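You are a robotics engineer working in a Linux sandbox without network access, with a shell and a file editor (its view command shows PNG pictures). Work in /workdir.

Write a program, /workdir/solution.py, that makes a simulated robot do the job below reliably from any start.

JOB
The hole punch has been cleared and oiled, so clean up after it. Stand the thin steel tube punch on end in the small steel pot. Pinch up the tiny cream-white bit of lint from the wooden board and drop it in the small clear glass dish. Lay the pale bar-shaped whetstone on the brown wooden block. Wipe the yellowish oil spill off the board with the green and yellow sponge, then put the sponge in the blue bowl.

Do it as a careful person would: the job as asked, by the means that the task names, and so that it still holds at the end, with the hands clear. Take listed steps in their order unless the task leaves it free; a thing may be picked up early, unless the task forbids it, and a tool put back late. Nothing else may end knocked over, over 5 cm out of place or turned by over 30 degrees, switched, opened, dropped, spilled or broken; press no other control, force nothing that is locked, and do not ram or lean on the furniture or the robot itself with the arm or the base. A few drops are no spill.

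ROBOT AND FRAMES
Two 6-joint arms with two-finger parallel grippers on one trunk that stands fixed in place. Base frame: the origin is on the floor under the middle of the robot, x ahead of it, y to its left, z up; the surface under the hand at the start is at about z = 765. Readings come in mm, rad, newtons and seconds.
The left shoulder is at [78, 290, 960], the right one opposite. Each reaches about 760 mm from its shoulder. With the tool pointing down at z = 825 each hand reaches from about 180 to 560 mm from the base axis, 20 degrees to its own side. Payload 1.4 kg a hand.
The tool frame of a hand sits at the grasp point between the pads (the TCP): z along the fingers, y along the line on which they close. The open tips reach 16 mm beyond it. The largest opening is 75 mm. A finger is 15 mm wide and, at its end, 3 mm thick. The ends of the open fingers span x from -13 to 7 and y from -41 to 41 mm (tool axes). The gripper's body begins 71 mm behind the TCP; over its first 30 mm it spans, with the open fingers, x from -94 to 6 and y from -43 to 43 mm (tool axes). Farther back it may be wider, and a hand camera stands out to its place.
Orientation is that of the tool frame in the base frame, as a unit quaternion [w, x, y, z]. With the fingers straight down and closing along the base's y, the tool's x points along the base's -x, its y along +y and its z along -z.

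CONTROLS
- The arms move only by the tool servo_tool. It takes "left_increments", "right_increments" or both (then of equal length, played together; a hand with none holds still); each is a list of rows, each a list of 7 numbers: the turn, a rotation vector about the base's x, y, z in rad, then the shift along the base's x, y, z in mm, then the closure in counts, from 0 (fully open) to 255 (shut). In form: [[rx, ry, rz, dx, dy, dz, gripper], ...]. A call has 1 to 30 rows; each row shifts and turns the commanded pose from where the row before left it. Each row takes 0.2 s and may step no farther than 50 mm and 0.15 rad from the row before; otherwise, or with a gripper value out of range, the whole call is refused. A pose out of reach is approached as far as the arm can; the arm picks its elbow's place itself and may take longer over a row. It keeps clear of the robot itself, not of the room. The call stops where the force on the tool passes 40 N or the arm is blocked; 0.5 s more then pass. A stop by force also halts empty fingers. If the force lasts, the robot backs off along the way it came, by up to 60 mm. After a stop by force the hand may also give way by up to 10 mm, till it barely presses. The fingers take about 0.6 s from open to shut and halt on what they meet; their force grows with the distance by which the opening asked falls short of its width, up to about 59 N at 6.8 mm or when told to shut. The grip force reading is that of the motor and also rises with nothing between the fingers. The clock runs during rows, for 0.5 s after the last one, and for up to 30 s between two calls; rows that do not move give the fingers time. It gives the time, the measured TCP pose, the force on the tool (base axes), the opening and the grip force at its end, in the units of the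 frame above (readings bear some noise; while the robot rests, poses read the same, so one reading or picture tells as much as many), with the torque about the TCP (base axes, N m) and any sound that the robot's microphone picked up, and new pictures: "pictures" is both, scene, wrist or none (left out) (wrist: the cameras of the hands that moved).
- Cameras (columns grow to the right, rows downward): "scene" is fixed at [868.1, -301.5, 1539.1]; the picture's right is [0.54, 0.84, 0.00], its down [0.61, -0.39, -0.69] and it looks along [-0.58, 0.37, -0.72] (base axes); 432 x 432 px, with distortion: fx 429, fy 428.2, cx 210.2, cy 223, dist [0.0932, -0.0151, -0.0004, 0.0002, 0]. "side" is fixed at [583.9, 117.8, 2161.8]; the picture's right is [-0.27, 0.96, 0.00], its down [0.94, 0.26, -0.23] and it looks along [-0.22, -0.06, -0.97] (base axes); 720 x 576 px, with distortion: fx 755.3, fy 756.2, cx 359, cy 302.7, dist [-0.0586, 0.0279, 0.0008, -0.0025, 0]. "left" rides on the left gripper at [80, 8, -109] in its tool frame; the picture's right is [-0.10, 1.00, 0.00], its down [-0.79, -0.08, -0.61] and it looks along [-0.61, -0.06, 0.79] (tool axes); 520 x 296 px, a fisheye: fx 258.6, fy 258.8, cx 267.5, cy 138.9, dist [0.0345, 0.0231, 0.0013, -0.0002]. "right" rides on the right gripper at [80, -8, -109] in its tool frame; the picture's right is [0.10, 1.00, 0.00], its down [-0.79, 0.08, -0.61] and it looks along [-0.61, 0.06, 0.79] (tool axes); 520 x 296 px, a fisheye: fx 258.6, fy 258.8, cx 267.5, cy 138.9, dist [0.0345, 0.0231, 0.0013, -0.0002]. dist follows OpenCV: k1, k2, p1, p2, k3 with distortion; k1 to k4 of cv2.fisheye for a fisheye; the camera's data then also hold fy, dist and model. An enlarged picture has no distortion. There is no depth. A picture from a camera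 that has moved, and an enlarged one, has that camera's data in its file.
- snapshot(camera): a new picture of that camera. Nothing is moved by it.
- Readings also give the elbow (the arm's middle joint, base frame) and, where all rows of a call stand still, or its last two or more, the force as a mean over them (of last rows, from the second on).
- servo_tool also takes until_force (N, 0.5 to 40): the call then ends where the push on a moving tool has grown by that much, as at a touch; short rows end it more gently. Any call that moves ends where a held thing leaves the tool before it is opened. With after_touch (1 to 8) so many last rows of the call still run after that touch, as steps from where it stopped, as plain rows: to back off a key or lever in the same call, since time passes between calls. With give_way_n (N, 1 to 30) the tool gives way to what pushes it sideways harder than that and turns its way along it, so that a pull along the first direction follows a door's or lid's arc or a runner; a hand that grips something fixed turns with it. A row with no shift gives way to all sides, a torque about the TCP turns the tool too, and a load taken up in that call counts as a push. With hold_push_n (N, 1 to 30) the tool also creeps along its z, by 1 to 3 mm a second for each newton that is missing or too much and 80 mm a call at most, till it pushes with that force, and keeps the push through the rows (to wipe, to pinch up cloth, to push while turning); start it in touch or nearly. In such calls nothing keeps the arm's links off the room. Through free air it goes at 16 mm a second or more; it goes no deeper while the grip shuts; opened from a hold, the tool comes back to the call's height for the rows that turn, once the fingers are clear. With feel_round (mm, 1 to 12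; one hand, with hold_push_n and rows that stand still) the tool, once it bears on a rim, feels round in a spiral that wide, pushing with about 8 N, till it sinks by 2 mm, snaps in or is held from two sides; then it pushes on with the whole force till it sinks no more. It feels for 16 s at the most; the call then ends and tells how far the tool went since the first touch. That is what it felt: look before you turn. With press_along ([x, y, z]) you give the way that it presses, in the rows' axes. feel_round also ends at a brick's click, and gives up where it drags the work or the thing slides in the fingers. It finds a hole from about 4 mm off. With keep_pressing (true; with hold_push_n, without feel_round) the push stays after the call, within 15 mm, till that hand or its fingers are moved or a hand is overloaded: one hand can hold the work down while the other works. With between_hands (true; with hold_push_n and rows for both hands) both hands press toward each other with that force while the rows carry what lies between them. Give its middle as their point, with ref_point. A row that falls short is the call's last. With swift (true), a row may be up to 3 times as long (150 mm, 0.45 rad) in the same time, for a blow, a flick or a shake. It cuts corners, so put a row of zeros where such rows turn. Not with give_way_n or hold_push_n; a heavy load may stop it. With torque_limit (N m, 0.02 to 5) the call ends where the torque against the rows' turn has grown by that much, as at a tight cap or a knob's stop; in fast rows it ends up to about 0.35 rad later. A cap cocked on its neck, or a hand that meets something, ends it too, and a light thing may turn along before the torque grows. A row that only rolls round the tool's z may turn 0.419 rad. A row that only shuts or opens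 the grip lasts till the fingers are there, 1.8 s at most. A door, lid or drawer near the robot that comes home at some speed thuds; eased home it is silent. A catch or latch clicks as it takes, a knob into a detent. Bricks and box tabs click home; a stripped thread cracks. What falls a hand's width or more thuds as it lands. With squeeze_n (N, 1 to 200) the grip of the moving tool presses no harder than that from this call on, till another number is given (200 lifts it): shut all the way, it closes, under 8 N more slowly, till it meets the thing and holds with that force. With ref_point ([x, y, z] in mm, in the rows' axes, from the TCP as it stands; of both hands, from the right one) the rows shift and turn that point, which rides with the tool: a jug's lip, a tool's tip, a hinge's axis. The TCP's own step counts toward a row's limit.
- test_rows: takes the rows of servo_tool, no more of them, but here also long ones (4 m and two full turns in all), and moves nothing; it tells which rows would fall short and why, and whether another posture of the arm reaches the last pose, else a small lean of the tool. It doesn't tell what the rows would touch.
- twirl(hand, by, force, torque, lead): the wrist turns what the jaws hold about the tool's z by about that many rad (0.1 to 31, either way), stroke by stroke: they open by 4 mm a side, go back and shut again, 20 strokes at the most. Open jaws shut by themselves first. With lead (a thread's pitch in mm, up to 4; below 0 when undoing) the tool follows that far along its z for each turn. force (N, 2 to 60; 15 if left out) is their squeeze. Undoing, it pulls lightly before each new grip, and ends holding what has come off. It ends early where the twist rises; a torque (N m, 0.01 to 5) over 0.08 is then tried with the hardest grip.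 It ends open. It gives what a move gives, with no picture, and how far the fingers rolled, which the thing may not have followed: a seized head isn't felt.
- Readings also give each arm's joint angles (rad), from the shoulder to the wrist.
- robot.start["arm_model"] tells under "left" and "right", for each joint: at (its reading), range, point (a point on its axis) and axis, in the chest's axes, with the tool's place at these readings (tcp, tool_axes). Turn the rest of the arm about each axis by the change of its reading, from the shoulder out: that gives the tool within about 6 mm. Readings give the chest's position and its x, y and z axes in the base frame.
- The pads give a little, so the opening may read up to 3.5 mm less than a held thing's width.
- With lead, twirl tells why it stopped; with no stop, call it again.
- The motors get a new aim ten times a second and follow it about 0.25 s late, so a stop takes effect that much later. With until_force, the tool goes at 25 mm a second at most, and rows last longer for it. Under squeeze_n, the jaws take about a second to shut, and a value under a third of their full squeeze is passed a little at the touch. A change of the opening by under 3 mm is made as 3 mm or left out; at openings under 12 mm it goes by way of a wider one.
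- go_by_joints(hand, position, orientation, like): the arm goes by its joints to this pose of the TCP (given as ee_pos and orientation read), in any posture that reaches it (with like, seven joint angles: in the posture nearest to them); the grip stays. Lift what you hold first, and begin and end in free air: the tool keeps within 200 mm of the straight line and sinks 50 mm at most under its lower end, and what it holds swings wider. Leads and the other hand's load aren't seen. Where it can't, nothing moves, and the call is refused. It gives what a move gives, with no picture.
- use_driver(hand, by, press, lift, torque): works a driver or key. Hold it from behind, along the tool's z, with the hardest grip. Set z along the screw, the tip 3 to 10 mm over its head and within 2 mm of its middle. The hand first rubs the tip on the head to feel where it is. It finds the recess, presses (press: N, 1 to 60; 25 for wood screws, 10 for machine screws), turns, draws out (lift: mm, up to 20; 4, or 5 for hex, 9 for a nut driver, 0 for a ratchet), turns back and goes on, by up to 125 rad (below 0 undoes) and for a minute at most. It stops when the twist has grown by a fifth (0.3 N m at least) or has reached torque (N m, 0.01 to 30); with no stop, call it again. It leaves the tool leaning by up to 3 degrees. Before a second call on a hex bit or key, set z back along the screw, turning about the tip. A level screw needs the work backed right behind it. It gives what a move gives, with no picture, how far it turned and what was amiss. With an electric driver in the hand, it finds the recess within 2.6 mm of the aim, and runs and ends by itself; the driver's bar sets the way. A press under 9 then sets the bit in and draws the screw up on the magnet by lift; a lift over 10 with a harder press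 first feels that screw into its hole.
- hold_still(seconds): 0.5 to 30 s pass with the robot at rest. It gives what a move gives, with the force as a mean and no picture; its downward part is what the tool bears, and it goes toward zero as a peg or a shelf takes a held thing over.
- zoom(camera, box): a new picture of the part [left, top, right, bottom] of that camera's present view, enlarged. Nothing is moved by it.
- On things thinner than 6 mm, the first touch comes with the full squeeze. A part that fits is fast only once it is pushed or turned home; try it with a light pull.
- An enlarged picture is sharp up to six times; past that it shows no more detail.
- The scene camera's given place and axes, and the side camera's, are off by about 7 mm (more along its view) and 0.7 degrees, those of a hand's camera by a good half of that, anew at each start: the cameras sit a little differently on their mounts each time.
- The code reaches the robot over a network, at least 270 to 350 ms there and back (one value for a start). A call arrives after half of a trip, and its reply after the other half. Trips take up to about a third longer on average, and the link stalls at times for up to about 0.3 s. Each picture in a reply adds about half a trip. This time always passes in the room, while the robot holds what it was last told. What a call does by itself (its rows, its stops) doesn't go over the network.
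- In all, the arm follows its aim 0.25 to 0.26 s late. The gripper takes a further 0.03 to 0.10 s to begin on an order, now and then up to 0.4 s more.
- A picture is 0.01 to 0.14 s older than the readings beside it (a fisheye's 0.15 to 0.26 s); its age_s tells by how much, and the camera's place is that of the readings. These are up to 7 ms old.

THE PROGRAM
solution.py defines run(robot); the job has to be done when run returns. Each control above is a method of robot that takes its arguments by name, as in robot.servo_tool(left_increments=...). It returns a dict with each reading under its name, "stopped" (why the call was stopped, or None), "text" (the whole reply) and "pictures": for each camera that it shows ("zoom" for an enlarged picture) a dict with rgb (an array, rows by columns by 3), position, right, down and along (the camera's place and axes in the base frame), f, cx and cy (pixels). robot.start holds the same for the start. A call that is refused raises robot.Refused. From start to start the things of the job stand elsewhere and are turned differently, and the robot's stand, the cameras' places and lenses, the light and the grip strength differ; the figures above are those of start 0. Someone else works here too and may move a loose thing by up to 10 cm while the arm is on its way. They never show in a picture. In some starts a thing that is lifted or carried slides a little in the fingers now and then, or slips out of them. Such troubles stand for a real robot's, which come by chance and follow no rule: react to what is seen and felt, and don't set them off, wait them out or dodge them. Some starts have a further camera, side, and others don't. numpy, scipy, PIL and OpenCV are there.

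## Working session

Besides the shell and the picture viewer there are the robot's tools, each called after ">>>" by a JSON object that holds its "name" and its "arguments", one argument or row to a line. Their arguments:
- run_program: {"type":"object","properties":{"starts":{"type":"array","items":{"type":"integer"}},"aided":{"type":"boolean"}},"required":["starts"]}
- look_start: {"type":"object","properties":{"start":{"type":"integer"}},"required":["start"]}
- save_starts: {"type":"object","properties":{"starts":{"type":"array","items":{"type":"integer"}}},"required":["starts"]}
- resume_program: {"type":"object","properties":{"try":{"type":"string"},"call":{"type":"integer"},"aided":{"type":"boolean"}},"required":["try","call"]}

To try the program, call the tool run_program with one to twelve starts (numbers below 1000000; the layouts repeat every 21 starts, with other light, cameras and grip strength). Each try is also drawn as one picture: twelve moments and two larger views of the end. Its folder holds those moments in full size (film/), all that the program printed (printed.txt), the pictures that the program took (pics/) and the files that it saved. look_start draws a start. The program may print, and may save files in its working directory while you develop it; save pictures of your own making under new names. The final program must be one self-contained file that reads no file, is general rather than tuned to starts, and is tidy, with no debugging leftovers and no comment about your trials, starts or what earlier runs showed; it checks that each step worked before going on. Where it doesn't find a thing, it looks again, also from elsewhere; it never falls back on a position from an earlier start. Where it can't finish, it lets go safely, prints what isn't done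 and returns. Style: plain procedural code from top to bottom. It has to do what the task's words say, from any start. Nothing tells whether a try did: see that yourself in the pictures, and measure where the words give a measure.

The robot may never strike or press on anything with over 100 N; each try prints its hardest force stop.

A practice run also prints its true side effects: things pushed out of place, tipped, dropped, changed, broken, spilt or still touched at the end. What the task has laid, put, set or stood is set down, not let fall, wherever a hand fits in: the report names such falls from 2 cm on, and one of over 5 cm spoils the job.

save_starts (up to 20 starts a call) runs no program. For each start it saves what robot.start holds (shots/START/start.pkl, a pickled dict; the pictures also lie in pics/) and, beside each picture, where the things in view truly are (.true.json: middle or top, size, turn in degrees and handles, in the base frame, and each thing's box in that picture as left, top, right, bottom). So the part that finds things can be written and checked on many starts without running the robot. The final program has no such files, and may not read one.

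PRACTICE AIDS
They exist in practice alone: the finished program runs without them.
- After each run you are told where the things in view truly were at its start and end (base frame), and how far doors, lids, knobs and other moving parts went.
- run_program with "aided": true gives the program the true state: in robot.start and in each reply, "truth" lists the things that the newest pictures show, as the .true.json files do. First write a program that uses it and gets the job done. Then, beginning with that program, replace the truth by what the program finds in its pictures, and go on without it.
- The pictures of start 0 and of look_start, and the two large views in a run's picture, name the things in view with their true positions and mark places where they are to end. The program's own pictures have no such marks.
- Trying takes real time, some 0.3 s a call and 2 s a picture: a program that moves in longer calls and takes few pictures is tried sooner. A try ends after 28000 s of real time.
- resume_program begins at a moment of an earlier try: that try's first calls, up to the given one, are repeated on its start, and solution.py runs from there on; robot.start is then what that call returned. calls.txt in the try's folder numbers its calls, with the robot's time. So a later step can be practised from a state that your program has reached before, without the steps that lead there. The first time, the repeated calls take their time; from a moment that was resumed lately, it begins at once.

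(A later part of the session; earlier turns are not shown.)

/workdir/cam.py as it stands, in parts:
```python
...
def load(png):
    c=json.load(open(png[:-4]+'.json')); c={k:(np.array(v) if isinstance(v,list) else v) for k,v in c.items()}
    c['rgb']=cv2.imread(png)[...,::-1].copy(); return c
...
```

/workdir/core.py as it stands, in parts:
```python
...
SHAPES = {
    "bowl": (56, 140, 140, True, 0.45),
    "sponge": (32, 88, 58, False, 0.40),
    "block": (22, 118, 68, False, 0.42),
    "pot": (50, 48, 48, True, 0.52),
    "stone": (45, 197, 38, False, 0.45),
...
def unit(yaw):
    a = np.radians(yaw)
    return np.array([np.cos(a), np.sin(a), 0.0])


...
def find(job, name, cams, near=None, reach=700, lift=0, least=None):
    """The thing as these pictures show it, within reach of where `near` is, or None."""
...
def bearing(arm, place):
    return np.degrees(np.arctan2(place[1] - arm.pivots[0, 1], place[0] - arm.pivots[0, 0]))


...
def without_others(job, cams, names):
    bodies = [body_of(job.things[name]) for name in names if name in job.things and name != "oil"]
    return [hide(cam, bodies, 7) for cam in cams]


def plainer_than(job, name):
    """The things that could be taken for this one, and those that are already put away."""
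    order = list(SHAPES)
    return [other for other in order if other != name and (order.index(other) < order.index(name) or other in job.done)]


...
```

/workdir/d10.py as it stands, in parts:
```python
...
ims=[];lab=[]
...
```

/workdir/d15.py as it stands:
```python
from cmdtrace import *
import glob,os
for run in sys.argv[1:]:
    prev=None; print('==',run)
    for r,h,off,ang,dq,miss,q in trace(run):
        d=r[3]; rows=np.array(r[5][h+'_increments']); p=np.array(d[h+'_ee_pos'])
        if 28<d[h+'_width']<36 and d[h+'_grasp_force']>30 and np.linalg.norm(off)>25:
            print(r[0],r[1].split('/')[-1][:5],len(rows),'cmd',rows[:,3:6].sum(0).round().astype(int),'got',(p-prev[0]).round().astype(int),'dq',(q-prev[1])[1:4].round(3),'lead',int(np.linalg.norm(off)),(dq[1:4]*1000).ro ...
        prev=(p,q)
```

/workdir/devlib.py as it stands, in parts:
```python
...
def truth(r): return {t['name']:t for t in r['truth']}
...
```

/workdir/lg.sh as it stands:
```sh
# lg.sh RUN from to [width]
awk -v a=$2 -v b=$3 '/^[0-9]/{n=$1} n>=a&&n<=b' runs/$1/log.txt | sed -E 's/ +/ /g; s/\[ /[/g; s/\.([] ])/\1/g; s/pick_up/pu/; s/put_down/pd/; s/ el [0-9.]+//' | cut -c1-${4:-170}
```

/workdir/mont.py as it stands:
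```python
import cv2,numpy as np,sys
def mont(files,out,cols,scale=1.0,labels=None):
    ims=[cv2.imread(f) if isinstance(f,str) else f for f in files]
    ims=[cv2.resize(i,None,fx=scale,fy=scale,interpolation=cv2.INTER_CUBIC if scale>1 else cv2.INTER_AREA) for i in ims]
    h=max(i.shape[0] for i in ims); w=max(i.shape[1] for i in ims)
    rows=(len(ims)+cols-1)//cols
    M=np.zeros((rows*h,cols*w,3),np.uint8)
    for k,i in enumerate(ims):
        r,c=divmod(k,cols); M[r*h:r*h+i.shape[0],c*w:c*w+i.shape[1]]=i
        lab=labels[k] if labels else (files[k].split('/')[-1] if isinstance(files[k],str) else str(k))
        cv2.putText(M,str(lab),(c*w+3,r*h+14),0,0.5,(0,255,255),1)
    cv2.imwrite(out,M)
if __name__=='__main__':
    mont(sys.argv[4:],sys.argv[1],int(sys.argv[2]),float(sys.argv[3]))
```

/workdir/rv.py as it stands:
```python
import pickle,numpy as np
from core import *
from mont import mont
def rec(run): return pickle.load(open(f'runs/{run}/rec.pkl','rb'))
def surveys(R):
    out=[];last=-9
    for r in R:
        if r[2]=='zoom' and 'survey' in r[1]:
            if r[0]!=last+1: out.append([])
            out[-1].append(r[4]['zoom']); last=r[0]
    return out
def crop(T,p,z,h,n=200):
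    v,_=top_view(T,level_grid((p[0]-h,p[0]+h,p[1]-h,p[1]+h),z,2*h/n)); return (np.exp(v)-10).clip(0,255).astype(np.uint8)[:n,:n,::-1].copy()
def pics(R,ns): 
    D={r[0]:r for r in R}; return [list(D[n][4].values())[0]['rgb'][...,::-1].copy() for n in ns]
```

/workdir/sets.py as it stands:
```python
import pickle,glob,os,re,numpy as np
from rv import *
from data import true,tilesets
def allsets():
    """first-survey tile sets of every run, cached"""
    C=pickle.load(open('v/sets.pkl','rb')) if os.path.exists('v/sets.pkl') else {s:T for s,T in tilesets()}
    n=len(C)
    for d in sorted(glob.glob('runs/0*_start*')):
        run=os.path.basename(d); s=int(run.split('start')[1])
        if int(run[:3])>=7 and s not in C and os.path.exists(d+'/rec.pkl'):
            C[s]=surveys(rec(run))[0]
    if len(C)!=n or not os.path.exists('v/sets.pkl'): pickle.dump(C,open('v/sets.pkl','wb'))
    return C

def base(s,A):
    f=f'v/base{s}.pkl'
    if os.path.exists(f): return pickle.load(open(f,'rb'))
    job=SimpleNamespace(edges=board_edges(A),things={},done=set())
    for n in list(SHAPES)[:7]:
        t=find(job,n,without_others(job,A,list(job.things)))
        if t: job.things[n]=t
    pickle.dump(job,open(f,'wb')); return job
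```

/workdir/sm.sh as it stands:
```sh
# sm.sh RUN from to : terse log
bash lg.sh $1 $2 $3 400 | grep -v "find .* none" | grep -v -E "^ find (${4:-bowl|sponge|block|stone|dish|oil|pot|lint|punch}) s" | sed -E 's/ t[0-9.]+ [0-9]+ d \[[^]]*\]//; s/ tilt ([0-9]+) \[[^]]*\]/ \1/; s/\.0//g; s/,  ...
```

>>> {"name": "run_program", "arguments": {
  "starts": [60,51,44,57],
  "aided": true
}}

```text
start 60: the program ran to its end; ended at 277 s after 137 calls; force stops 0; side effects: none; picture: runs/015_start60/film.png
truly, at the start (base frame, mm): fine hole punch middle [368.0, -240.0, 768.0], turned 64.0 degrees; tool pot middle [511.0, -217.0, 790.0], turned -17.0 degrees; glass dish middle [500.0, 13.0, 774.0], turned -90.0 degrees; whetstone middle [599.0, 130.0, 788.0], turned 0.0 degrees; burnishing block middle [636.0, -95.0, 776.0], turned -9.0 degrees; sponge middle [326.0, 261.0, 781.0]; water bowl middle [570.0, 236.0, 793.0], turned -178.0 degrees; stitched belt middle [415.0, -470.0, 775.0], its own corners [[394.0, 16.0, 766.0], [350.0, -966.0, 770.0], [466.0, -743.0, 779.0], [429.0, -316.0, 766.0]], 100% lying open; cobbler's hammer middle [501.0, -398.0, 778.0], turned 46.0 degrees; belt blank middle [488.0, -565.0, 734.0], its own corners [[911.0, -564.0, 771.0], [273.0, -566.0, 758.0], [276.0, -485.0, 464.0], [912.0, -582.0, 772.0]], 100% lying open; belt blank middle [494.0, -557.0, 728.0], its own corners [[847.0, -530.0, 768.0], [247.0, -535.0, 436.0], [266.0, -583.0, 751.0], [936.0, -554.0, 770.0]], 100% lying open; belt blank middle [506.0, -559.0, 737.0], its own corners [[919.0, -537.0, 766.0], [295.0, -509.0, 505.0], [295.0, -527.0, 502.0], [679.0, -574.0, 767.0]], 100% lying open; belt blank middle [509.0, -522.0, 726.0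], its own corners [[627.0, -489.0, 781.0], [461.0, -554.0, 797.0], [289.0, -479.0, 424.0], [961.0, -528.0, 764.0]], 100% lying open; belt blank middle [474.0, -607.0, 721.0], its own corners [[900.0, -584.0, 773.0], [240.0, -567.0, 418.0], [245.0, -618.0, 715.0], [470.0, -631.0, 779.0]], 100% lying open; belt blank middle [499.0, -584.0, 731.0], its own corners [[925.0, -572.0, 770.0], [276.0, -478.0, 482.0], [269.0, -577.0, 671.0], [808.0, -606.0, 767.0]], 100% lying open; belt blank middle [500.0, -562.0, 722.0], its own corners [[941.0, -557.0, 768.0], [284.0, -449.0, 433.0], [284.0, -466.0, 427.0], [942.0, -574.0, 762.0]], 100% lying open
truly, at the end (base frame, mm): fine hole punch middle [529.0, -216.0, 808.0], turned 9.0 degrees; tool pot middle [511.0, -217.0, 790.0], turned -17.0 degrees; bit of lint middle [504.0, 12.0, 773.0], turned -76.0 degrees; glass dish middle [500.0, 13.0, 774.0], turned -90.0 degrees; whetstone middle [631.0, -95.0, 809.0], turned -36.0 degrees; burnishing block middle [636.0, -95.0, 776.0], turned -9.0 degrees; sponge middle [571.0, 236.0, 800.0]; water bowl middle [570.0, 236.0, 793.0], turned -177.0 degrees; stitched belt middle [415.0, -470.0, 775.0], its own corners [[394.0, 16.0, 766.0], [350.0, -966.0, 770.0], [466.0, -743.0, 779.0], [429.0, -316.0, 766.0]], 100% lying open; belt blank middle [488.0, -565.0, 734.0], its own corners [[911.0, -564.0, 771.0], [273.0, -566.0, 758.0], [276.0, -485.0, 464.0], [912.0, -582.0, 772.0]], 100% lying open; belt blank middle [451.0, -648.0, 716.0], its own corners [[719.0, -498.0, 785.0], [224.0, -608.0, 366.0], [632.0, -718.0, 777.0], [700.0, -708.0, 778.0]], 99% lying open; belt blank middle [474.0, -607.0, 721.0], its own corners [[900.0, -584.0, 773.0], [240.0, -567.0, 418.0], [245.0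, -618.0, 715.0], [470.0, -631.0, 779.0]], 100% lying open; belt blank middle [494.0, -557.0, 728.0], its own corners [[847.0, -530.0, 768.0], [247.0, -535.0, 436.0], [266.0, -583.0, 751.0], [936.0, -554.0, 770.0]], 100% lying open; belt blank middle [498.0, -621.0, 730.0], its own corners [[915.0, -594.0, 772.0], [232.0, -584.0, 436.0], [230.0, -634.0, 670.0], [400.0, -658.0, 782.0]], 100% lying open; belt blank middle [495.0, -591.0, 724.0], its own corners [[948.0, -605.0, 771.0], [260.0, -516.0, 409.0], [253.0, -532.0, 406.0], [587.0, -618.0, 779.0]], 100% lying open; belt blank middle [499.0, -584.0, 731.0], its own corners [[925.0, -572.0, 770.0], [276.0, -478.0, 482.0], [269.0, -577.0, 671.0], [808.0, -606.0, 767.0]], 100% lying open
truly, parts that move: spark wheel turns from 0 (shut) to 360 (open) degrees: -0 at the start, -0 to -0 on the way, -0 at the end; gas lever slides from 0 (shut) to 3 (open) mm: -0 at the start, -0 to -0 on the way, -0 at the end
Second try at putting the stone down: stopped in row 17 (left hand): the arm was blocked; the commanded pose is now the measured one
All done.

start 51: the program ran to its end; ended at 373 s after 185 calls; force stops 0; side effects: none; picture: runs/015_start51/film.png
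truly, at the start (base frame, mm): fine hole punch middle [368.0, -290.0, 768.0], turned 64.0 degrees; tool pot middle [611.0, -233.0, 793.0], turned -69.0 degrees; glass dish middle [500.0, -37.0, 774.0], turned -90.0 degrees; whetstone middle [599.0, 80.0, 788.0], turned 0.0 degrees; burnishing block middle [613.0, -115.0, 776.0], turned -144.0 degrees; sponge middle [352.0, 279.0, 781.0]; water bowl middle [598.0, 275.0, 793.0], turned -159.0 degrees; cobbler's hammer middle [501.0, -448.0, 778.0], turned 46.0 degrees; looped strap middle [604.0, -332.0, 774.0], its own corners [[254.0, -258.0, 761.0], [485.0, -631.0, 791.0], [766.0, -377.0, 765.0], [755.0, -215.0, 766.0]], 96% lying open; steel rule middle [584.0, 398.0, 762.0], turned 14.0 degrees
truly, at the end (base frame, mm): fine hole punch middle [611.0, -249.0, 805.0], turned -145.0 degrees; tool pot middle [611.0, -233.0, 793.0], turned -68.0 degrees; bit of lint middle [505.0, -34.0, 773.0], turned -99.0 degrees; glass dish middle [500.0, -37.0, 774.0], turned -90.0 degrees; whetstone middle [616.0, -102.0, 809.0], turned 29.0 degrees; burnishing block middle [613.0, -115.0, 776.0], turned -144.0 degrees; sponge middle [600.0, 274.0, 799.0]; water bowl middle [598.0, 275.0, 793.0], turned -159.0 degrees; stitched belt middle [415.0, -520.0, 775.0], its own corners [[394.0, -34.0, 766.0], [350.0, -1016.0, 770.0], [466.0, -793.0, 779.0], [429.0, -366.0, 766.0]], 100% lying open; belt blank middle [488.0, -615.0, 734.0], its own corners [[911.0, -614.0, 771.0], [273.0, -616.0, 758.0], [276.0, -535.0, 464.0], [912.0, -632.0, 772.0]], 100% lying open; belt blank middle [494.0, -607.0, 728.0], its own corners [[847.0, -580.0, 768.0], [247.0, -585.0, 436.0], [266.0, -633.0, 751.0], [936.0, -604.0, 770.0]], 100%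 lying open; belt blank middle [474.0, -657.0, 721.0], its own corners [[900.0, -634.0, 773.0], [240.0, -617.0, 418.0], [245.0, -668.0, 715.0], [470.0, -681.0, 779.0]], 100% lying open; brown paper middle [420.0, 751.0, 769.0], its own corners [[348.0, 810.0, 774.0], [388.0, 676.0, 780.0], [478.0, 687.0, 785.0], [463.0, 835.0, 774.0]], 100% lying open; belt blank middle [451.0, -698.0, 716.0], its own corners [[718.0, -548.0, 785.0], [224.0, -658.0, 366.0], [632.0, -768.0, 777.0], [700.0, -758.0, 778.0]], 99% lying open; belt blank middle [499.0, -634.0, 731.0], its own corners [[925.0, -622.0, 770.0], [276.0, -528.0, 482.0], [269.0, -627.0, 671.0], [808.0, -656.0, 767.0]], 100% lying open; belt blank middle [495.0, -641.0, 724.0], its own corners [[948.0, -655.0, 771.0], [260.0, -566.0, 409.0], [253.0, -582.0, 406.0], [587.0, -668.0, 779.0]], 100% lying open
truly, parts that move: spark wheel turns from 0 (shut) to 360 (open) degrees: -0 at the start, -0 to -0 on the way, -0 at the end; gas lever slides from 0 (shut) to 3 (open) mm: -0 at the start, -0 to -0 on the way, -0 at the end
Setback with the stone: the stone left the fingers
Setback with the sponge: the sponge left the fingers
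All done.

start 44: the program ran to its end; ended at 284 s after 158 calls; force stops 0; side effects: none; picture: runs/015_start44/film.png
truly, at the start (base frame, mm): fine hole punch middle [368.0, -290.0, 768.0], turned 64.0 degrees; tool pot middle [592.0, -272.0, 790.0], turned 12.0 degrees; glass dish middle [500.0, -37.0, 774.0], turned -90.0 degrees; whetstone middle [599.0, 80.0, 788.0], turned 0.0 degrees; burnishing block middle [628.0, -141.0, 776.0], turned -16.0 degrees; sponge middle [360.0, 273.0, 781.0]; water bowl middle [544.0, 213.0, 793.0], turned -83.0 degrees; stitched belt middle [415.0, -520.0, 775.0], its own corners [[394.0, -34.0, 766.0], [350.0, -1016.0, 770.0], [466.0, -793.0, 779.0], [429.0, -366.0, 766.0]], 100% lying open; cobbler's hammer middle [501.0, -448.0, 778.0], turned 46.0 degrees; belt blank middle [488.0, -615.0, 734.0], its own corners [[911.0, -614.0, 771.0], [273.0, -616.0, 758.0], [276.0, -535.0, 464.0], [912.0, -632.0, 772.0]], 100% lying open; belt blank middle [494.0, -607.0, 728.0], its own corners [[847.0, -580.0, 768.0], [247.0, -585.0, 436.0], [266.0, -633.0, 751.0], [936.0, -604.0, 770.0]], 100% lying open; belt blank middle [509.0, -572.0, 726.0], its own corners [[627.0, -539.0, 781.0], [461.0, -604.0, 797.0], [289.0, -529.0, 424.0], [961.0, -578.0, 764.0]], 100% lying open; belt blank middle [506.0, -609.0, 737.0], its own corners [[919.0, -587.0, 766.0], [295.0, -559.0, 505.0], [295.0, -577.0, 502.0], [679.0, -624.0, 767.0]], 100% lying open; belt blank middle [500.0, -612.0, 722.0], its own corners [[941.0, -607.0, 768.0], [284.0, -499.0, 433.0], [284.0, -516.0, 427.0], [942.0, -624.0, 762.0]], 100% lying open; belt blank middle [499.0, -634.0, 731.0], its own corners [[925.0, -622.0, 770.0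], [276.0, -528.0, 482.0], [269.0, -627.0, 671.0], [808.0, -656.0, 767.0]], 100% lying open; belt blank middle [474.0, -657.0, 721.0], its own corners [[900.0, -634.0, 773.0], [240.0, -617.0, 418.0], [245.0, -668.0, 715.0], [470.0, -681.0, 779.0]], 100% lying open
truly, at the end (base frame, mm): fine hole punch middle [609.0, -271.0, 808.0], turned 6.0 degrees; tool pot middle [592.0, -272.0, 790.0], turned 12.0 degrees; bit of lint middle [503.0, -38.0, 773.0], turned -84.0 degrees; glass dish middle [500.0, -36.0, 774.0], turned -88.0 degrees; whetstone middle [627.0, -138.0, 809.0], turned -13.0 degrees; burnishing block middle [628.0, -141.0, 776.0], turned -16.0 degrees; sponge middle [545.0, 213.0, 798.0]; water bowl middle [544.0, 213.0, 793.0], turned -83.0 degrees; stitched belt middle [415.0, -520.0, 775.0], its own corners [[394.0, -34.0, 766.0], [350.0, -1016.0, 770.0], [466.0, -793.0, 779.0], [429.0, -366.0, 766.0]], 100% lying open; brown paper middle [420.0, 751.0, 769.0], its own corners [[348.0, 810.0, 774.0], [388.0, 676.0, 780.0], [478.0, 687.0, 785.0], [463.0, 835.0, 774.0]], 100% lying open; belt blank middle [488.0, -615.0, 734.0], its own corners [[911.0, -614.0, 771.0], [273.0, -616.0, 758.0], [276.0, -535.0, 464.0], [912.0, -632.0, 772.0]], 100% lying open; belt blank middle [494.0, -607.0, 728.0], its own corners [[847.0, -580.0, 768.0], [247.0, -585.0, 436.0], [266.0, -633.0, 751.0], [936.0, -604.0, 770.0]], 100% lying open; belt blank middle [474.0, -657.0, 721.0], its own corners [[900.0, -634.0, 773.0], [240.0, -617.0, 418.0], [245.0, -668.0, 715.0], [470.0, -681.0, 779.0]], 100% lying open; belt blank middle [451.0, -698.0, 716.0], its own corners [[718.0, -548.0, 785.0], [224.0, -658.0, 366.0], [632.0, -768.0, 777.0], [700.0, -758.0, 778.0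]], 99% lying open; belt blank middle [509.0, -572.0, 726.0], its own corners [[627.0, -539.0, 781.0], [461.0, -604.0, 797.0], [289.0, -529.0, 424.0], [961.0, -578.0, 764.0]], 100% lying open; belt blank middle [506.0, -609.0, 737.0], its own corners [[919.0, -587.0, 766.0], [295.0, -559.0, 505.0], [295.0, -577.0, 502.0], [679.0, -624.0, 767.0]], 100% lying open
truly, parts that move: spark wheel turns from 0 (shut) to 360 (open) degrees: -0 at the start, -0 to -0 on the way, -0 at the end; gas lever slides from 0 (shut) to 3 (open) mm: -0 at the start, -0 to -0 on the way, -0 at the end
All done.

start 57: the program ran to its end; ended at 522 s after 325 calls; force stops 0; side effects: sponge was laid on the spill, not wiped over it; picture: runs/015_start57/film.png
truly, at the start (base frame, mm): fine hole punch middle [368.0, -190.0, 768.0], turned 64.0 degrees; tool pot middle [514.0, -166.0, 790.0], turned -131.0 degrees; glass dish middle [500.0, 63.0, 774.0], turned -90.0 degrees; whetstone middle [599.0, 180.0, 788.0], turned 0.0 degrees; burnishing block middle [645.0, -24.0, 776.0], turned -111.0 degrees; sponge middle [423.0, 372.0, 781.0]; water bowl middle [608.0, 382.0, 793.0], turned 180.0 degrees; cobbler's hammer middle [501.0, -348.0, 778.0], turned 46.0 degrees
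truly, at the end (base frame, mm): fine hole punch middle [532.0, -164.0, 808.0], turned 20.0 degrees; tool pot middle [514.0, -166.0, 790.0], turned -131.0 degrees; glass dish middle [500.0, 63.0, 774.0], turned -90.0 degrees; whetstone middle [643.0, -29.0, 809.0], turned -31.0 degrees; burnishing block middle [645.0, -24.0, 776.0], turned -111.0 degrees; sponge middle [423.0, 372.0, 781.0]; water bowl middle [608.0, 382.0, 793.0], turned 180.0 degrees; stitched belt middle [415.0, -420.0, 775.0], its own corners [[394.0, 66.0, 766.0], [350.0, -916.0, 770.0], [466.0, -693.0, 779.0], [429.0, -266.0, 766.0]], 100% lying open; belt blank middle [451.0, -598.0, 716.0], its own corners [[719.0, -448.0, 785.0], [224.0, -558.0, 366.0], [632.0, -668.0, 777.0], [700.0, -658.0, 778.0]], 99% lying open; belt blank middle [474.0, -557.0, 721.0], its own corners [[900.0, -534.0, 773.0], [240.0, -517.0, 418.0], [245.0, -568.0, 715.0], [470.0, -581.0, 779.0]], 100% lying open; belt blank middle [488.0, -515.0, 734.0], its own corners [[911.0, -514.0, 771.0], [273.0, -516.0, 758.0], [276.0, -435.0, 464.0], [912.0, -532.0, 772.0]], 100% lying open; belt blank middle [494.0, -507.0, 728.0], its own corners [[847.0, -480.0, 768.0], [247.0, -485.0, 436.0], [266.0, -533.0, 751.0], [936.0, -504.0, 770.0]], 100% lying open; belt blank middle [498.0, -571.0, 730.0], its own corners [[915.0, -544.0, 772.0], [232.0, -534.0, 436.0], [230.0, -584.0, 670.0], [400.0, -608.0, 782.0]], 100% lying open; belt blank middle [487.0, -572.0, 720.0], its own corners [[920.0, -575.0, 769.0], [266.0, -452.0, 442.0], [345.0, -613.0, 772.0], [801.0, -607.0, 767.0]], 100% lying open; belt blank middle [485.0, -598.0, 721.0], its own corners [[911.0, -589.0, 770.0], [244.0, -517.0, 441.0], [243.0, -534.0, 436.0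], [825.0, -630.0, 766.0]], 100% lying open; belt blank middle [495.0, -541.0, 724.0], its own corners [[948.0, -555.0, 771.0], [260.0, -466.0, 409.0], [253.0, -482.0, 406.0], [587.0, -568.0, 779.0]], 100% lying open
truly, parts that move: spark wheel turns from 0 (shut) to 360 (open) degrees: -0 at the start, -0 to -0 on the way, -0 at the end; gas lever slides from 0 (shut) to 3 (open) mm: -0 at the start, -0 to -0 on the way, -0 at the end
Setback with the punch: the punch left the fingers
Setback with the sponge: the sponge does not stay in its place
Setback with the sponge: the sponge does not stay in its place
Setback with the sponge: the sponge does not stay in its place
Setback with the sponge: the sponge does not stay in its place
Setback with the sponge: the sponge does not stay in its place
Setback with the sponge: the sponge does not stay in its place
Not done: the sponge is not at the bowl; the oil is not wiped up
```

```bash
cd /workdir; grep -n -E "choose_grasp|is_in_place" runs/015_start57/log.txt | head -14 | cut -c1-70; awk '/is_in_place stone True/{f=1} f' runs/015_start57/log.txt | grep -v "find .* none" | sed -E 's/ +/ /g' | cut -c1-150 | head -32
```

```text
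22:   choose_grasp right (0, -28, 17)
40:   is_in_place punch False cpu 29
59:   choose_grasp right (0, -28, 17)
93:   is_in_place punch True cpu 45
108:   choose_grasp left (-30, 0, 0)
143:   is_in_place lint True cpu 55
154:   choose_grasp left (0, 50, 0)
187:   is_in_place stone True cpu 70
194:   choose_grasp left (0, 10, 0)
203:   choose_grasp left (0, 10, 0)
209:   choose_grasp left (0, 10, 0)
218:   choose_grasp left (0, 10, 0)
227:   is_in_place sponge False cpu 87
234:   choose_grasp left (0, 10, 0)
 is_in_place stone True cpu 70
 find bowl s [608. 378. 821.] 0 s0.69
 find sponge s [424.5 366.5 797. ] 3 s0.67
 find oil s [402.5 190.5 765. ] 0 s0.50
 choose_grasp left (0, 10, 0)
138 pick_up/travel l t253.4 11 d [ 222. -152. -81.] p [428. 372. 890.] [ 3. 14. 1.] el 1.72 F [-0. -0. 1.] w 74.6 | to [424. 366. 882.] err [2. 2. 3.]
 register [ 6.6 -4.6 1.5] [ 0.3 -0.4 -0.1]
 find sponge s [425.5 367.5 797. ] 4 s0.65
141 pick_up l t258.4 6 d [ -8. 3. -55.] p [416. 374. 833.] [ 2. 12. 1.] el 1.86 F [-1. -2. -0.] w 74.6 | to [424. 366. 832.] err [-4. -1. -2.] 1.1
 register [-1. -0.2 -0.7] [-0.5 -0. 0. ]
 find sponge s [429.5 355.5 797. ] 3 s0.51
 choose_grasp left (0, 10, 0)
144 pick_up/travel/lift l t263.6 4 d [-0. -0. 10.] p [415. 374. 841.] [ 2. 12. 1.] el 1.84 F [-1. -1. -0.] w 74.6 | to [420. 366. 839.] err [-0. -0. -
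145 pick_up/travel l t265.5 5 d [ 10. -10. 44.] p [426. 367. 886.] [ 2. 13. 1.] el 1.72 F [2. 1. 2.] w 74.6 | to [430. 356. 882.] err [1. 3. 0.] 0.4
 register [-1.4 1.5 -0.4] [-0.1 0.2 0.6]
 find sponge s [426.5 368.5 797. ] 6 s0.64
 choose_grasp left (0, 10, 0)
148 pick_up/travel l t270.6 4 d [-3. 9. 0.] p [424. 373. 887.] [ 4. 13. 1.] el 1.73 F [4. 1. 1.] w 74.6 | to [426. 368. 882.] err [ 1. -2. 1.] 0.2
 register [ 2.7 -2.6 -0.9] [ 0.4 -0. -1. ]
 find sponge s [425.5 367.5 797. ] 4 s0.64
151 pick_up l t275.6 6 d [ -3. 5. -50.] p [422. 378. 838.] [ 6. 13. 1.] el 1.84 F [ 0. -2. 0.] w 74.6 | to [426. 368. 832.] err [-0. -1. 1.] 0.3
 register [1.7 2. 0.8] [-0.2 -0.1 -0.2]
 find sponge s [429.5 355.5 797. ] 4 s0.58
 choose_grasp left (0, 10, 0)
154 pick_up/travel/lift l t280.8 4 d [-0. -0. 10.] p [419. 376. 844.] [ 6. 12. 1.] el 1.83 F [-1. -0. 0.] w 74.6 | to [428. 369. 843.] err [-2. -1. -4
155 pick_up/travel l t282.6 5 d [ 3. -14. 42.] p [424. 365. 889.] [ 4. 13. 1.] el 1.74 F [-2. 0. 0.] w 74.6 | to [430. 356. 882.] err [2. 2. 3.] 0.6
 register [-4.7 1.8 0.1] [0. 0.1 1. ]
 find sponge s [424.5 368.5 797. ] 4 s0.66
 recover done
158 survey/park/travel l t288.8 11 d [-224. 159. 75.] p [197. 519. 962.] [54. 18. 1.] el 2.04 F [ 0. -3. -2.] w 74.6 | to [209. 513. 960.] err [-3. -5
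 is_in_place sponge False cpu 87
 find bowl s [608. 378. 821.] 0 s0.69
```

```bash
cd /workdir && for r in 015_start51 014_start51; do bash sm.sh $r 22 31 | grep -E "TRUE|^[0-9]" | cut -c1-130 | tail -13; done; grep -E "TRUE . (pot)" runs/015_start51/log.txt | head -2;  echo; grep -n -E "left the|recover done|stopped" runs/015_start51/log.txt | cut -c1-60
```

```text
 TRUE 24 punch [630 -237 882] yaw -180 92 | to [622 -206 898] err [-0 -2 -0] 0.3
25 pd/lower r p [614 -237 898] [7 62 3] F [-1 -0 3] w 5.5 
 TRUE 25 punch [636 -235 853] yaw -179 92
 TRUE 25 pot [613 -232 794] yaw -70 12 | to [622 -206 862] err [5 -0 7] 1.1
26 pd/lower r p [614 -236 897] [7 63 3] F [3 0 3] w 5.5 | to [622 -206 862] err [5 1 5] 1.2
27 pd r p [609 -237 853] [8 61 3] F [-6 -1 3] w 5.5 
 TRUE 27 punch [629 -237 809] yaw 31 89 | to [622 -206 826] err [-2 -1 -2] 0.6
28 pd/let_go/grip r p [608 -238 851] [7 60 3] F [-2 -1 2] w 17.4 
 TRUE 28 punch [633 -241 809] yaw -45 89
29 pd/let_go r p [566 -242 884] [7 58 3] F [2 0 2] w 17.4 
 TRUE 29 punch [611 -249 805] yaw -145 123
 TRUE 29 pot [611 -233 793] yaw -68 8 | to [583 -214 869] err [-6 2 -12] 2.1
30 survey/park/travel r p [190 -562 968] [-56 22 1] F [-0 2 0] w 74.9 | to [209 -513 960] err [-2 -1 -1] 0.2
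22 pd/travel r p [607 -239 939] [8 61 3] F [-5 1 0] w 5.5 
 TRUE 22 punch [623 -235 893] yaw 12 81 | to [622 -206 906] err [2 3 6] 0.8
25 pd/lower r p [612 -238 928] [8 61 3] F [3 -0 3] w 5.5 
 TRUE 25 punch [628 -235 881] yaw 11 81 | to [622 -206 898] err [-0 -1 1] 0.4
26 pd/lower r p [613 -237 891] [7 61 4] F [1 -0 2] w 5.5 
 TRUE 26 punch [629 -234 845] yaw 10 82 | to [622 -206 862] err [0 -0 -0] 0.2
27 pd r p [615 -236 856] [7 62 3] F [2 -0 2] w 5.5 
 TRUE 27 punch [632 -234 810] yaw 10 82 | to [622 -206 826] err [1 1 1] 0.3
28 pd/let_go/grip r p [615 -236 856] [7 61 4] F [-1 -1 1] w 17.4 
29 pd/let_go r p [576 -242 894] [7 61 4] F [-1 1 -1] w 17.4 | to [587 -213 873] err [-1 0 -6] 0.3
30 survey/park/travel r p [194 -562 969] [-57 22 2] F [-1 1 -1] w 74.9 | to [209 -513 960] err [-2 0 -2] 0.5
   TRUE 1 pot [611.0, -233.0, 793.0] yaw -69.0 tilt 8 [763.0, 823.0]

135:77 pick_up/lift r t162.3 15 d [ 20.  13. 100.] p [608. 1
139:   recover done
218:   recover done
```

```bash
cd /workdir && bash sm.sh 015_start51 78 92 | grep -E "TRUE|^[0-9]" | cut -c1-170; echo; bash sm.sh 015_start57 12 17 | grep -E "TRUE|^[0-9]" | cut -c1-170; bash sm.sh 015_start57 18 22 | grep -E "TRUE|^[0-9]" | cut -c1-170
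```

```text
78 recover/let_go/grip r p [608 115 935] [-30 64 34] F [-3 -2 -2] w 49.7 
79 recover/let_go r p [568 112 975] [-30 64 34] F [3 3 1] w 49.7 | to [586 121 946] err [1 0 2] 0.2
80 survey/park/travel r p [193 -550 969] [-57 22 1] F [-0 2 -2] w 74.6 | to [209 -513 960] err [-0 1 -0] 0.7
87 pu/travel r p [584 100 907] [-9 58 11] F [3 3 -0] w 74.6 | to [604 111 887] err [-3 -5 -5] 0.8
91 pu r p [590 108 872] [-12 59 15] F [-8 -8 -0] w 74.6 | to [604 111 837] err [2 3 7] 1.2

14 pu/travel r p [369 -162 869] [64 -24 -0] F [-3 -0 1] w 75 | to [379 -182 870] err [-0 1 4] 0.6
16 pu r p [366 -171 816] [71 -25 -1] F [0 0 1] w 75 | to [375 -186 820] err [2 0 1] 0.3
18 pu/lower r p [371 -166 800] [65 -25 0] F [-0 -1 2] w 30.4 | to [379 -182 802] err [3 1 0] 1.3
19 pu/lower r p [368 -166 788] [64 -24 1] F [-1 0 2] w 30.4 | to [379 -182 790] err [0 1 -0] 0.3
20 pu/touch_down r p [367 -168 776] [63 -25 1] F [-5 -4 3] w 30.4 | to [379 -182 776] err [-1 -1 2] 0.4
21 pu/touch_down r p [367 -168 776] [63 -25 1] F [-4 -1 4] w 30.4 
22 pu/grip r p [370 -169 775] [63 -25 0] F [-2 -0 4] w 5.6 
```

```bash
cd /workdir && python3 d15.py 015_start60 015_start51 015_start44 015_start57 2>&1 | sed -E 's/ +/ /g; s/\[ /[/g' | cut -c1-110; n=$(grep -E "stopped" runs/015_start60/log.txt | cut -d' ' -f1); bash sm.sh 015_start60 $((n-2)) $((n+14)) | grep -E "TRUE|^[0-9]" | cut -c1-150
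```

```text
== 015_start60
81 lift 14 cmd [26 -8 95] got [0 -2 41] dq [-0.1 -0.01 0.1 ] lead 43 [-27 -16 -91] 
82 lift 7 cmd [-3 1 41] got [0 1 42] dq [-0.09 -0.04 0.11] lead 41 [-26 -20 -76] 
83 trave 17 cmd [25 -229 18] got [13 -211 -33] dq [0.57 -0.99 0.53] lead 96 [-50 -57 -161] row 17
84 lift 8 cmd [21 -14 80] got [22 -12 38] dq [0.04 -0.14 -0.01] lead 42 [-100 86 -63] 
92 put_d 11 cmd [-21 15 -80] got [1 -2 -5] dq [0.04 -0.08 0.06] lead 82 [113 -59 150] 
== 015_start51
100 lift 15 cmd [19 12 100] got [1 5 39] dq [-0.07 0. 0.03] lead 55 [-34 -48 -53] 
101 trave 15 cmd [17 -211 19] got [15 -208 25] dq [-0.48 0.84 -0.51] lead 50 [-34 -31 -72] 
105 lower 4 cmd [-2 2 -12] got [-2 2 -7] dq [0.02 -0.01 0.02] lead 45 [-26 -29 -73] 
106 lower 5 cmd [1 1 -17] got [0 0 -18] dq [0.04 0.01 -0.04] lead 46 [-28 -29 -73] 
107 put_d 5 cmd [1 0 -13] got [3 2 -7] dq [0.02 0. -0.05] lead 41 [-23 -21 -76] 
108 put_d 1 cmd [-2 -1 -7] got [0 0 0] dq [0. 0. 0.] lead 33 [-17 -16 -70] 
109 put_d 9 cmd [-26 -10 -64] got [0 0 -6] dq [0.01 -0.01 0.01] lead 30 [37 -1 46] 
== 015_start44
91 lift 15 cmd [21 13 98] got [4 1 42] dq [-0.06 -0.03 0.07] lead 53 [-46 -17 -74] 
92 trave 16 cmd [31 -226 8] got [27 -220 15] dq [-0.36 0.62 -0.28] lead 47 [-33 -29 -68] 
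95 lower 4 cmd [0 1 -7] got [0 1 -2] dq [0. 0. -0.] lead 44 [-23 -32 -71] 
96 lower 4 cmd [0 0 -6] got [0 0 -7] dq [0.01 0. -0.01] lead 45 [-25 -34 -68] 
97 lower 4 cmd [1 -1 -13] got [1 0 -12] dq [0.03 0.01 -0.03] lead 45 [-27 -26 -76] 
98 put_d 5 cmd [1 0 -13] got [0 0 -12] dq [0.02 0.01 -0.04] lead 44 [-26 -23 -82] 
== 015_start57
114 lift 14 cmd [29 -6 88] got [3 -3 44] dq [-0.1 -0.01 0.07] lead 43 [-22 -32 -71] 
115 trave 16 cmd [34 -211 28] got [41 -203 26] dq [0.42 -0.9 0.47] lead 44 [-12 -47 -63] 
119 lower 5 cmd [0 -5 -15] got [-1 -5 -16] dq [0.04 -0.01 -0.01] lead 45 [-15 -44 -64] 
120 lower 4 cmd [1 0 -11] got [0 0 -14] dq [0.02 0.02 -0.04] lead 49 [-20 -45 -66] 
121 put_d 4 cmd [1 0 -11] got [1 0 -12] dq [0.01 0.02 -0.04] lead 50 [-25 -38 -68] 
81 pu/lift l p [601 119 862] [9 60 -10] F [-1 1 -4] w 32.6 
 TRUE 81 stone [598 125 824] yaw -2 2 | to [607 135 836] err [0 -3 6] 1.1
82 pd/travel/lift l p [601 120 904] [10 60 -11] F [1 -1 -3] w 32.6 
 TRUE 82 stone [598 125 866] yaw -2 3 | to [607 132 882] err [1 0 1] 0.6
83 pd/travel l p [614 -91 870] [-31 53 -2] F [0 -0 -3] w 32.6 ['STOP 17 (left hand): the arm was blocked']
 TRUE 83 stone [608 -75 830] yaw -35 6 | to [644 -91 882] err [-20 14 -33] 7.3
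84 pd/travel/lift l p [636 -103 909] [-30 60 -2] F [18 -13 -6] w 32.6 
 TRUE 84 stone [631 -90 867] yaw -35 2 | to [624 -77 859] err [24 -13 27] 6.8
85 pd/travel l p [634 -109 906] [-28 63 -6] F [7 -5 -3] w 32.6 
 TRUE 85 stone [632 -98 861] yaw -36 3 | to [644 -91 859] err [3 -5 23] 2.7
88 pd/lower l p [631 -106 873] [-29 60 -6] F [-18 12 -5] w 32.6 
 TRUE 88 stone [627 -95 830] yaw -36 1 | to [644 -91 851] err [-1 -2 -0] 0.5
89 pd/lower l p [632 -106 860] [-29 60 -5] F [-14 10 -5] w 32.6 
 TRUE 89 stone [627 -95 816] yaw -36 1 | to [644 -91 837] err [-1 -1 -0] 0.4
90 pd l p [637 -109 856] [-28 62 -6] F [5 -4 -4] w 32.6 
 TRUE 90 stone [634 -97 812] yaw -36 2 | to [644 -91 823] err [5 -4 9] 1.8
91 pd l p [634 -107 852] [-28 61 -6] F [-17 12 -3] w 32.6 
 TRUE 91 stone [630 -94 810] yaw -36 1 | to [644 -91 823] err [1 -2 6] 0.4
92 pd l p [635 -108 847] [-29 59 -5] F [-11 7 5] w 32.6 
 TRUE 92 stone [631 -95 809] yaw -36 0 | to [644 -92 829] err [1 -2 -4] 1.3
93 pd/let_go/grip l p [630 -102 824] [-30 56 -5] F [-4 3 2] w 49.8 
94 pd/let_go l p [596 -78 853] [-30 54 -4] F [2 -1 -0] w 49.8 | to [610 -67 848] err [-4 4 -16] 2
95 survey/park/travel/lift l p [597 -77 873] [-30 54 -4] F [3 -3 -2] w 74.7 | to [606 -63 852] err [1 1 -1] 0.2
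96 survey/park/travel l p [205 520 970] [58 20 -1] F [-1 -2 -3] w 74.7 | to [209 513 960] err [0 -1 3] 0.6
```

```bash
cd /workdir && bash sm.sh 015_start51 120 185 | grep -E "TRUE|oil_spots|recover done|choose|^[0-9]+ (wipe|pu/grip|pu/lift|pd/let_go/grip)" | cut -c1-130 | head -48; cat d10.py | head -30
```

```text
 TRUE 127 sponge [351 278 782] yaw None tilt None None | to [354 298 806] err [1 0 0] 0.4
 TRUE 128 sponge [349 277 786] yaw None tilt None None | to [354 298 792] err [-2 -1 2] 0.5
129 pu/grip l p [350 280 798] [-54 11 -2] F [-1 -0 3] w 36.1 
 TRUE 129 sponge [349 277 784] yaw None tilt None None
130 pu/lift l p [352 281 832] [-54 11 -1] F [3 1 -0] w 24.2 
 TRUE 130 sponge [347 279 807] yaw None tilt None None | to [351 297 828] err [3 1 -1] 1
131 wipe/travel l p [400 173 834] [-13 11 -2] F [1 -0 1] w 10.4 
 TRUE 131 sponge [401 167 803] yaw None tilt None None | to [402 190 828] err [1 1 0] 0.7
 TRUE 132 sponge [404 180 781] yaw None tilt None None
 recover done
 choose_grasp left (0 10 0)
150 pu/grip l p [404 174 797] [-15 12 -0] F [1 -1 1] w 38.5 
151 pu/lift l p [402 175 829] [-15 12 -0] F [-6 1 -0] w 35.1 
 TRUE 151 sponge [402 180 810] yaw None tilt None None | to [408 200 826] err [-1 1 -3] 0.3
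152 wipe/travel l p [361 21 835] [-14 12 -2] F [-2 2 0] w 35.1 
 TRUE 152 sponge [365 32 815] yaw None tilt None None | to [371 52 826] err [-1 -2 3] 0.8
153 wipe/travel l p [364 22 823] [-13 12 -1] F [-0 0 1] w 35.1 
 TRUE 153 sponge [367 31 803] yaw None tilt None None | to [371 52 816] err [1 -2 1] 0.3
154 wipe/lower l p [363 24 805] [-13 12 -1] F [-5 4 -0] w 35.1 
 TRUE 154 sponge [366 34 785] yaw None tilt None None | to [371 52 799] err [0 0 -0] 0.2
155 wipe l p [363 23 799] [-13 12 -1] F [1 0 4] w 35.4 
 TRUE 155 sponge [366 34 782] yaw None tilt None None | to [371 52 786] err [0 -0 6] 0.2
156 wipe l p [397 58 790] [-13 12 4] F [-3 8 8] w 35.6 
 TRUE 156 sponge [401 75 781] yaw None tilt None None
157 wipe l p [390 36 803] [-13 11 -5] F [2 -2 2] w 35.1 
 TRUE 157 sponge [393 46 784] yaw None tilt None None | to [404 87 815] err [-6 -22 -17] 4.2
158 wipe/travel/lift l p [392 33 835] [-13 12 -6] F [3 -3 1] w 35.1 
 TRUE 158 sponge [394 43 814] yaw None tilt None None | to [398 65 827] err [2 -3 1] 0.7
159 wipe/travel l p [367 75 888] [-13 12 -1] F [-4 2 -2] w 35.1 
 TRUE 159 sponge [368 83 868] yaw None tilt None None | to [378 104 881] err [-3 -1 1] 0.5
 oil_spots 95 10
161 wipe/travel l p [427 201 835] [-22 13 1] F [-0 -0 1] w 35.1 
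 TRUE 161 sponge [427 205 817] yaw None tilt None None | to [426 227 826] err [5 -1 3] 1
162 wipe/travel l p [419 201 820] [-22 12 0] F [-4 1 2] w 35.1 
 TRUE 162 sponge [419 206 802] yaw None tilt None None | to [426 227 816] err [-3 0 -1] 0.6
163 wipe/lower l p [425 200 806] [-22 13 0] F [-1 0 1] w 35.1 
 TRUE 163 sponge [425 204 787] yaw None tilt None None | to [426 227 799] err [3 -1 1] 0.6
164 wipe l p [424 200 797] [-22 13 0] F [-2 0 3] w 35.4 
 TRUE 164 sponge [425 204 782] yaw None tilt None None | to [426 227 786] err [2 -1 5] 0.7
165 wipe l p [428 156 788] [-22 11 -6] F [-4 -5 7] w 35.6 
 TRUE 165 sponge [426 155 781] yaw None tilt None None
166 wipe l p [439 180 805] [-22 12 5] F [4 -0 -0] w 35.1 
 TRUE 166 sponge [440 188 786] yaw None tilt None None | to [433 182 813] err [11 24 -14] 5.1
167 wipe/travel/lift l p [438 181 825] [-22 12 5] F [2 -1 0] w 35.1 
 TRUE 167 sponge [439 188 806] yaw None tilt None None | to [444 207 819] err [-1 0 -0] 0.2
168 wipe/travel l p [372 76 888] [-22 13 -0] F [4 -3 1] w 35.1 
 TRUE 168 sponge [373 86 868] yaw None tilt None None | to [378 104 881] err [2 0 1] 0.6
 oil_spots 0 10
from sets import *
import sys
from multiprocessing import Pool
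kind=sys.argv[1]
C=allsets()
def one(s):
    A=C[s]; job=base(s,A); job.things={n:t for n,t in job.things.items() if list(SHAPES).index(n)<list(SHAPES).index(kind)}
    tr=true(s%21)[kind][0]+(job.things['dish'].top-true(s%21)['dish'][0])*[1,1,0]
    cams=without_others(job,A,list(job.things))
    t=find(job,kind,cams,SimpleNamespace(top=tr,yaw=0),20,0,0.01)
    f=find(job,kind,[hide(c,[body_of(t)],7) for c in cams],None,700,0,0.01)
    h=55 if kind=='punch' else 30
    return s,t,f,crop(A,t.top,768,h,130),crop(A,f.top,768,h,130)
with Pool(os.cpu_count()) as p: O=p.map(one,sorted(C))
ims=[];lab=[]
for s,t,f,a,b in O:
    print(s,round(t.score,2),round(f.score,2),f.top[:2].round(),end=' | '); ims+=[a,b]; lab+=[f'{s} T{t.score:.2f}',f'F{f.score:.2f}']
mont(ims,'v/a.png',8,1,lab)
```

```bash
cd /workdir && grep -h -m1 "find oil s" runs/0{08,09,14,15}_*/log.txt | awk '{printf "%s ", $NF}'; echo; OMP_NUM_THREADS=1 python3 d10.py oil 2>&1 | tail -3; python3 - <<'EOF'
from rv import *
R=rec('015_start51'); ims=[]
for r in R:
    if r[2]=='snapshot' and 118<r[0]<130: print(r[0]); ims.append(r[4]['left']['rgb'][...,::-1])
cv2.imwrite('v/b.png',np.hstack(ims))
EOF
bash lg.sh 015_start51 118 129 | grep -E "find sponge|register|choose|^12[6-9]" | cut -c1-140
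```

```text
s0.89 s0.84 s0.86 s0.86 s0.86 s0.83 s0.78 s0.89 s0.69 s0.94 s0.83 s0.92 s0.85 s0.94 s0.81 s0.92 
0 0.87 0.17 [ 242. -142.] | 1 0.87 0.13 [ 290. -158.] | 2 0.83 0.12 [ 320. -298.] | 4 0.86 0.07 [ 712. -114.] | 5 0.88 0.03 [ 232. -214.] | 6 0.66 0.03 [ 216. -198.] | 9 0.74 0.03 [ 478. -266.] | 11 0.9 0.1 [ 328. -106.] | 13 0.84 0.03 [ 318. -178.] | 18 0.81 0.04 [ 336. -226.] | 20 0.78 0.07 [ 536. -242.] | 30 0.81 0.18 [ 674. -250.] | 31 0.85 0.0 [ 328. -270.] | 33 0.87 0.15 [ 454. -194.] | 36 0.79 0.03 [ 306. -186.] | 39 0.89 0.1 [ 340. -150.] | 44 0.84 0.09 [ 460. -196.] | 46 0.79 0.04 [ 334. -224.] | 51 0.96 0.12 [ 460. -168.] | 52 0.85 0.1 [ 308. -278.] | 57 0.78 0.16 [ 338. -106.] | 60 0.93 0.04 [ 328. -228.] | 121
124
 register [2.5 -6.3 4.7] [-0.1 0.3 0 ]
 find sponge s [356.5 297.5 797 ] -56 s0.62
 find sponge s none
 register [0.9 -1.4 0.2] [0.8 -1.2 -0.2]
 find sponge s [362.5 299.5 797 ] -57 s0.47
 find sponge s none
126 pu/lower l t255.4 5 d [-3 4 -12] p [353 282 827] [-54 11 -0] F [-1 0 0] w 74.9 | to [354 298 822] err [-1 1 -0] 0.3
127 pu/lower l t257.4 5 d [1 -1 -16] p [355 282 811] [-54 12 -1] F [2 -1 0] w 74.9 
128 pu/lower l t259.3 5 d [-1 -0 -14] p [352 281 798] [-54 11 -1] F [-1 0 3] w 74.9 
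129 pu/grip l t263.5 3 d [0 0 0] p [350 280 798] [-54 11 -2] F [-1 -0 3] w 36.1 
```

View /workdir/v/b.png

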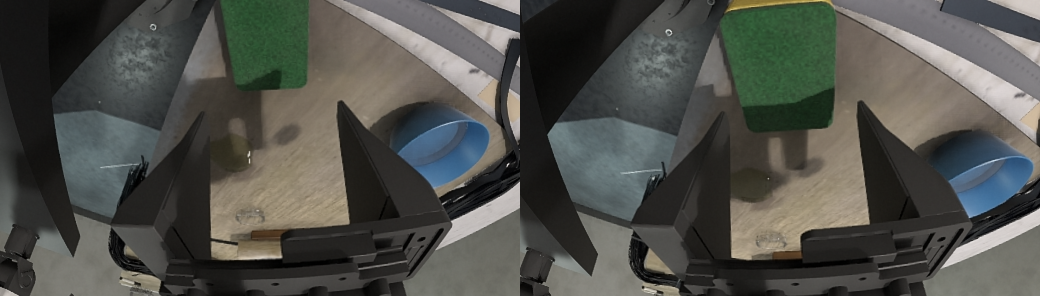

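```bash
cd /workdir && cp core.py core015.py && cat > replay.py <<'EOF'
# replay a recorded run through a (possibly wrapped) module
import pickle
class Done(BaseException): pass
class Fake:
    class Refused(Exception): pass
    def __init__(s,run):
        s.R=pickle.load(open(f'runs/{run}/rec.pkl','rb')); s.n=0; s.start=dict(s.R[0][3],pictures=s.R[0][4]); s.truth={}
    def __getattr__(s,name):
        def call(**k):
            s.n+=1
            if s.n>=len(s.R) or s.R[s.n][2]!=name: raise Done(s.n)
            r=s.R[s.n]
            for t in r[3].get('truth') or []: s.truth[t['name']]=t
            return dict(r[3],pictures=r[4])
        return call
EOF
cat > d16.py <<'EOF'
import sys,numpy as np,core015 as C
from replay import *
np.set_printoptions(suppress=True,precision=1)
hp=C.hand_picture; last=[None]
def hand_picture(job,arm,p=None):
    last[0]=hp(job,arm,p); return last[0]
C.hand_picture=hand_picture
hm=C.has_moved
def has_moved(job,arm,name):
    old=job.things[name]; r=hm(job,arm,name)
    if name in('sponge','stone','pot','dish','bowl','block'):
        others=[o for o in C.plainer_than(job,name) if not arm.load or o!=arm.load.name]
        close=C.without_others(job,[last[0]],others)
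        new=C.find(job,name,close,old,12,0,0.01)
        ax=old.yaw if not C.SHAPES[name][3] else C.bearing(arm,old.top)
        if new: d=new.top-old.top; print(f' [{job.robot.n} {name} al {d@C.unit(ax):.0f} ac {d@C.unit(ax+90):.1f} y {new.yaw-old.yaw:.0f} s{new.score:.2f}]',end='',flush=True)
        else: print(f' [{name} none]',end='')
    return r
C.has_moved=has_moved
C.print=lambda *a:None
for run in sys.argv[1:]:
    print(run,end=':'); F=Fake(run)
    if run=='015_start57': F.R=F.R[:150]
    try: C.run(F)
    except Done as e: print(' diverged',e,end='')
    print()
EOF
(OMP_NUM_THREADS=1 python3 d16.py 015_start51 015_start44 014_start46 > o1.txt 2>&1 &
OMP_NUM_THREADS=1 python3 d16.py 015_start60 015_start57 014_start60 > o2.txt 2>&1; wait); cat o1.txt o2.txt
```

```text
015_start51: [pot none] [51 dish al -3 ac -0.7 y 0 s0.40] [67 stone al -2 ac -2.0 y -2 s0.18] [71 stone al -12 ac -12.0 y -3 s0.03] [90 stone al -12 ac -2.0 y -2 s0.19] [94 stone al -20 ac 8.0 y 6 s0.02] [block none] [122 sponge al 3 ac -1.0 y 0 s0.67] [125 sponge al 0 ac -1.4 y -2 s0.77] [143 sponge al 1 ac -0.7 y 2 s0.73] [146 sponge al -1 ac -1.2 y 2 s0.79] [173 bowl al 0 ac -2.0 y 0 s0.19]
015_start44: [28 pot al 15 ac 11.3 y 0 s0.05] [61 dish al -4 ac -1.3 y 0 s0.38] [82 stone al -4 ac 6.1 y -3 s0.24] [86 stone al -6 ac 0.2 y -6 s0.05] [94 block al 19 ac -3.1 y 80 s0.04] [118 sponge al -2 ac -2.0 y 3 s0.59] [122 sponge al -2 ac -2.0 y -2 s0.64] [140 bowl al 0 ac 0.0 y 0 s0.20]
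014_start46: [pot none] [51 dish al -2 ac -1.3 y 0 s0.44] [68 stone al 2 ac 8.0 y -4 s0.18] [72 stone al -14 ac -18.0 y -16 s0.04] [80 block al 12 ac -7.1 y -52 s0.01] [98 sponge al 1 ac -0.2 y 0 s0.80] [101 sponge al -0 ac -1.4 y -2 s0.80] [145 bowl al 0 ac 0.0 y 0 s0.25]
015_start60: [pot none] [55 dish al -3 ac -0.3 y 0 s0.46] [71 stone al 4 ac 10.0 y -4 s0.16] [75 stone al 0 ac 8.0 y 0 s0.03] [block none] [105 sponge al 1 ac 1.0 y 0 s0.63] [108 sponge al -3 ac 3.1 y 0 s0.80] [125 bowl al -4 ac -0.5 y 0 s0.22]
015_start57: [pot none] [83 dish al -2 ac 1.6 y 0 s0.44] [105 stone al 0 ac 10.0 y -3 s0.25] [109 stone al -20 ac -1.5 y -10 s0.07] [block none] [140 sponge al 5 ac -1.3 y 2 s0.67] [143 sponge al 1 ac 0.9 y 0 s0.77] [147 sponge al -2 ac 11.1 y 2 s0.69] diverged 150
014_start60: [pot none] [54 dish al -2 ac -1.3 y 0 s0.43] [70 stone al 0 ac 8.0 y -4 s0.22] [74 stone al -18 ac 6.0 y 0 s0.04] [92 stone al -4 ac 6.0 y -3 s0.26] [96 stone al -22 ac 4.0 y 0 s0.04] diverged 103
```

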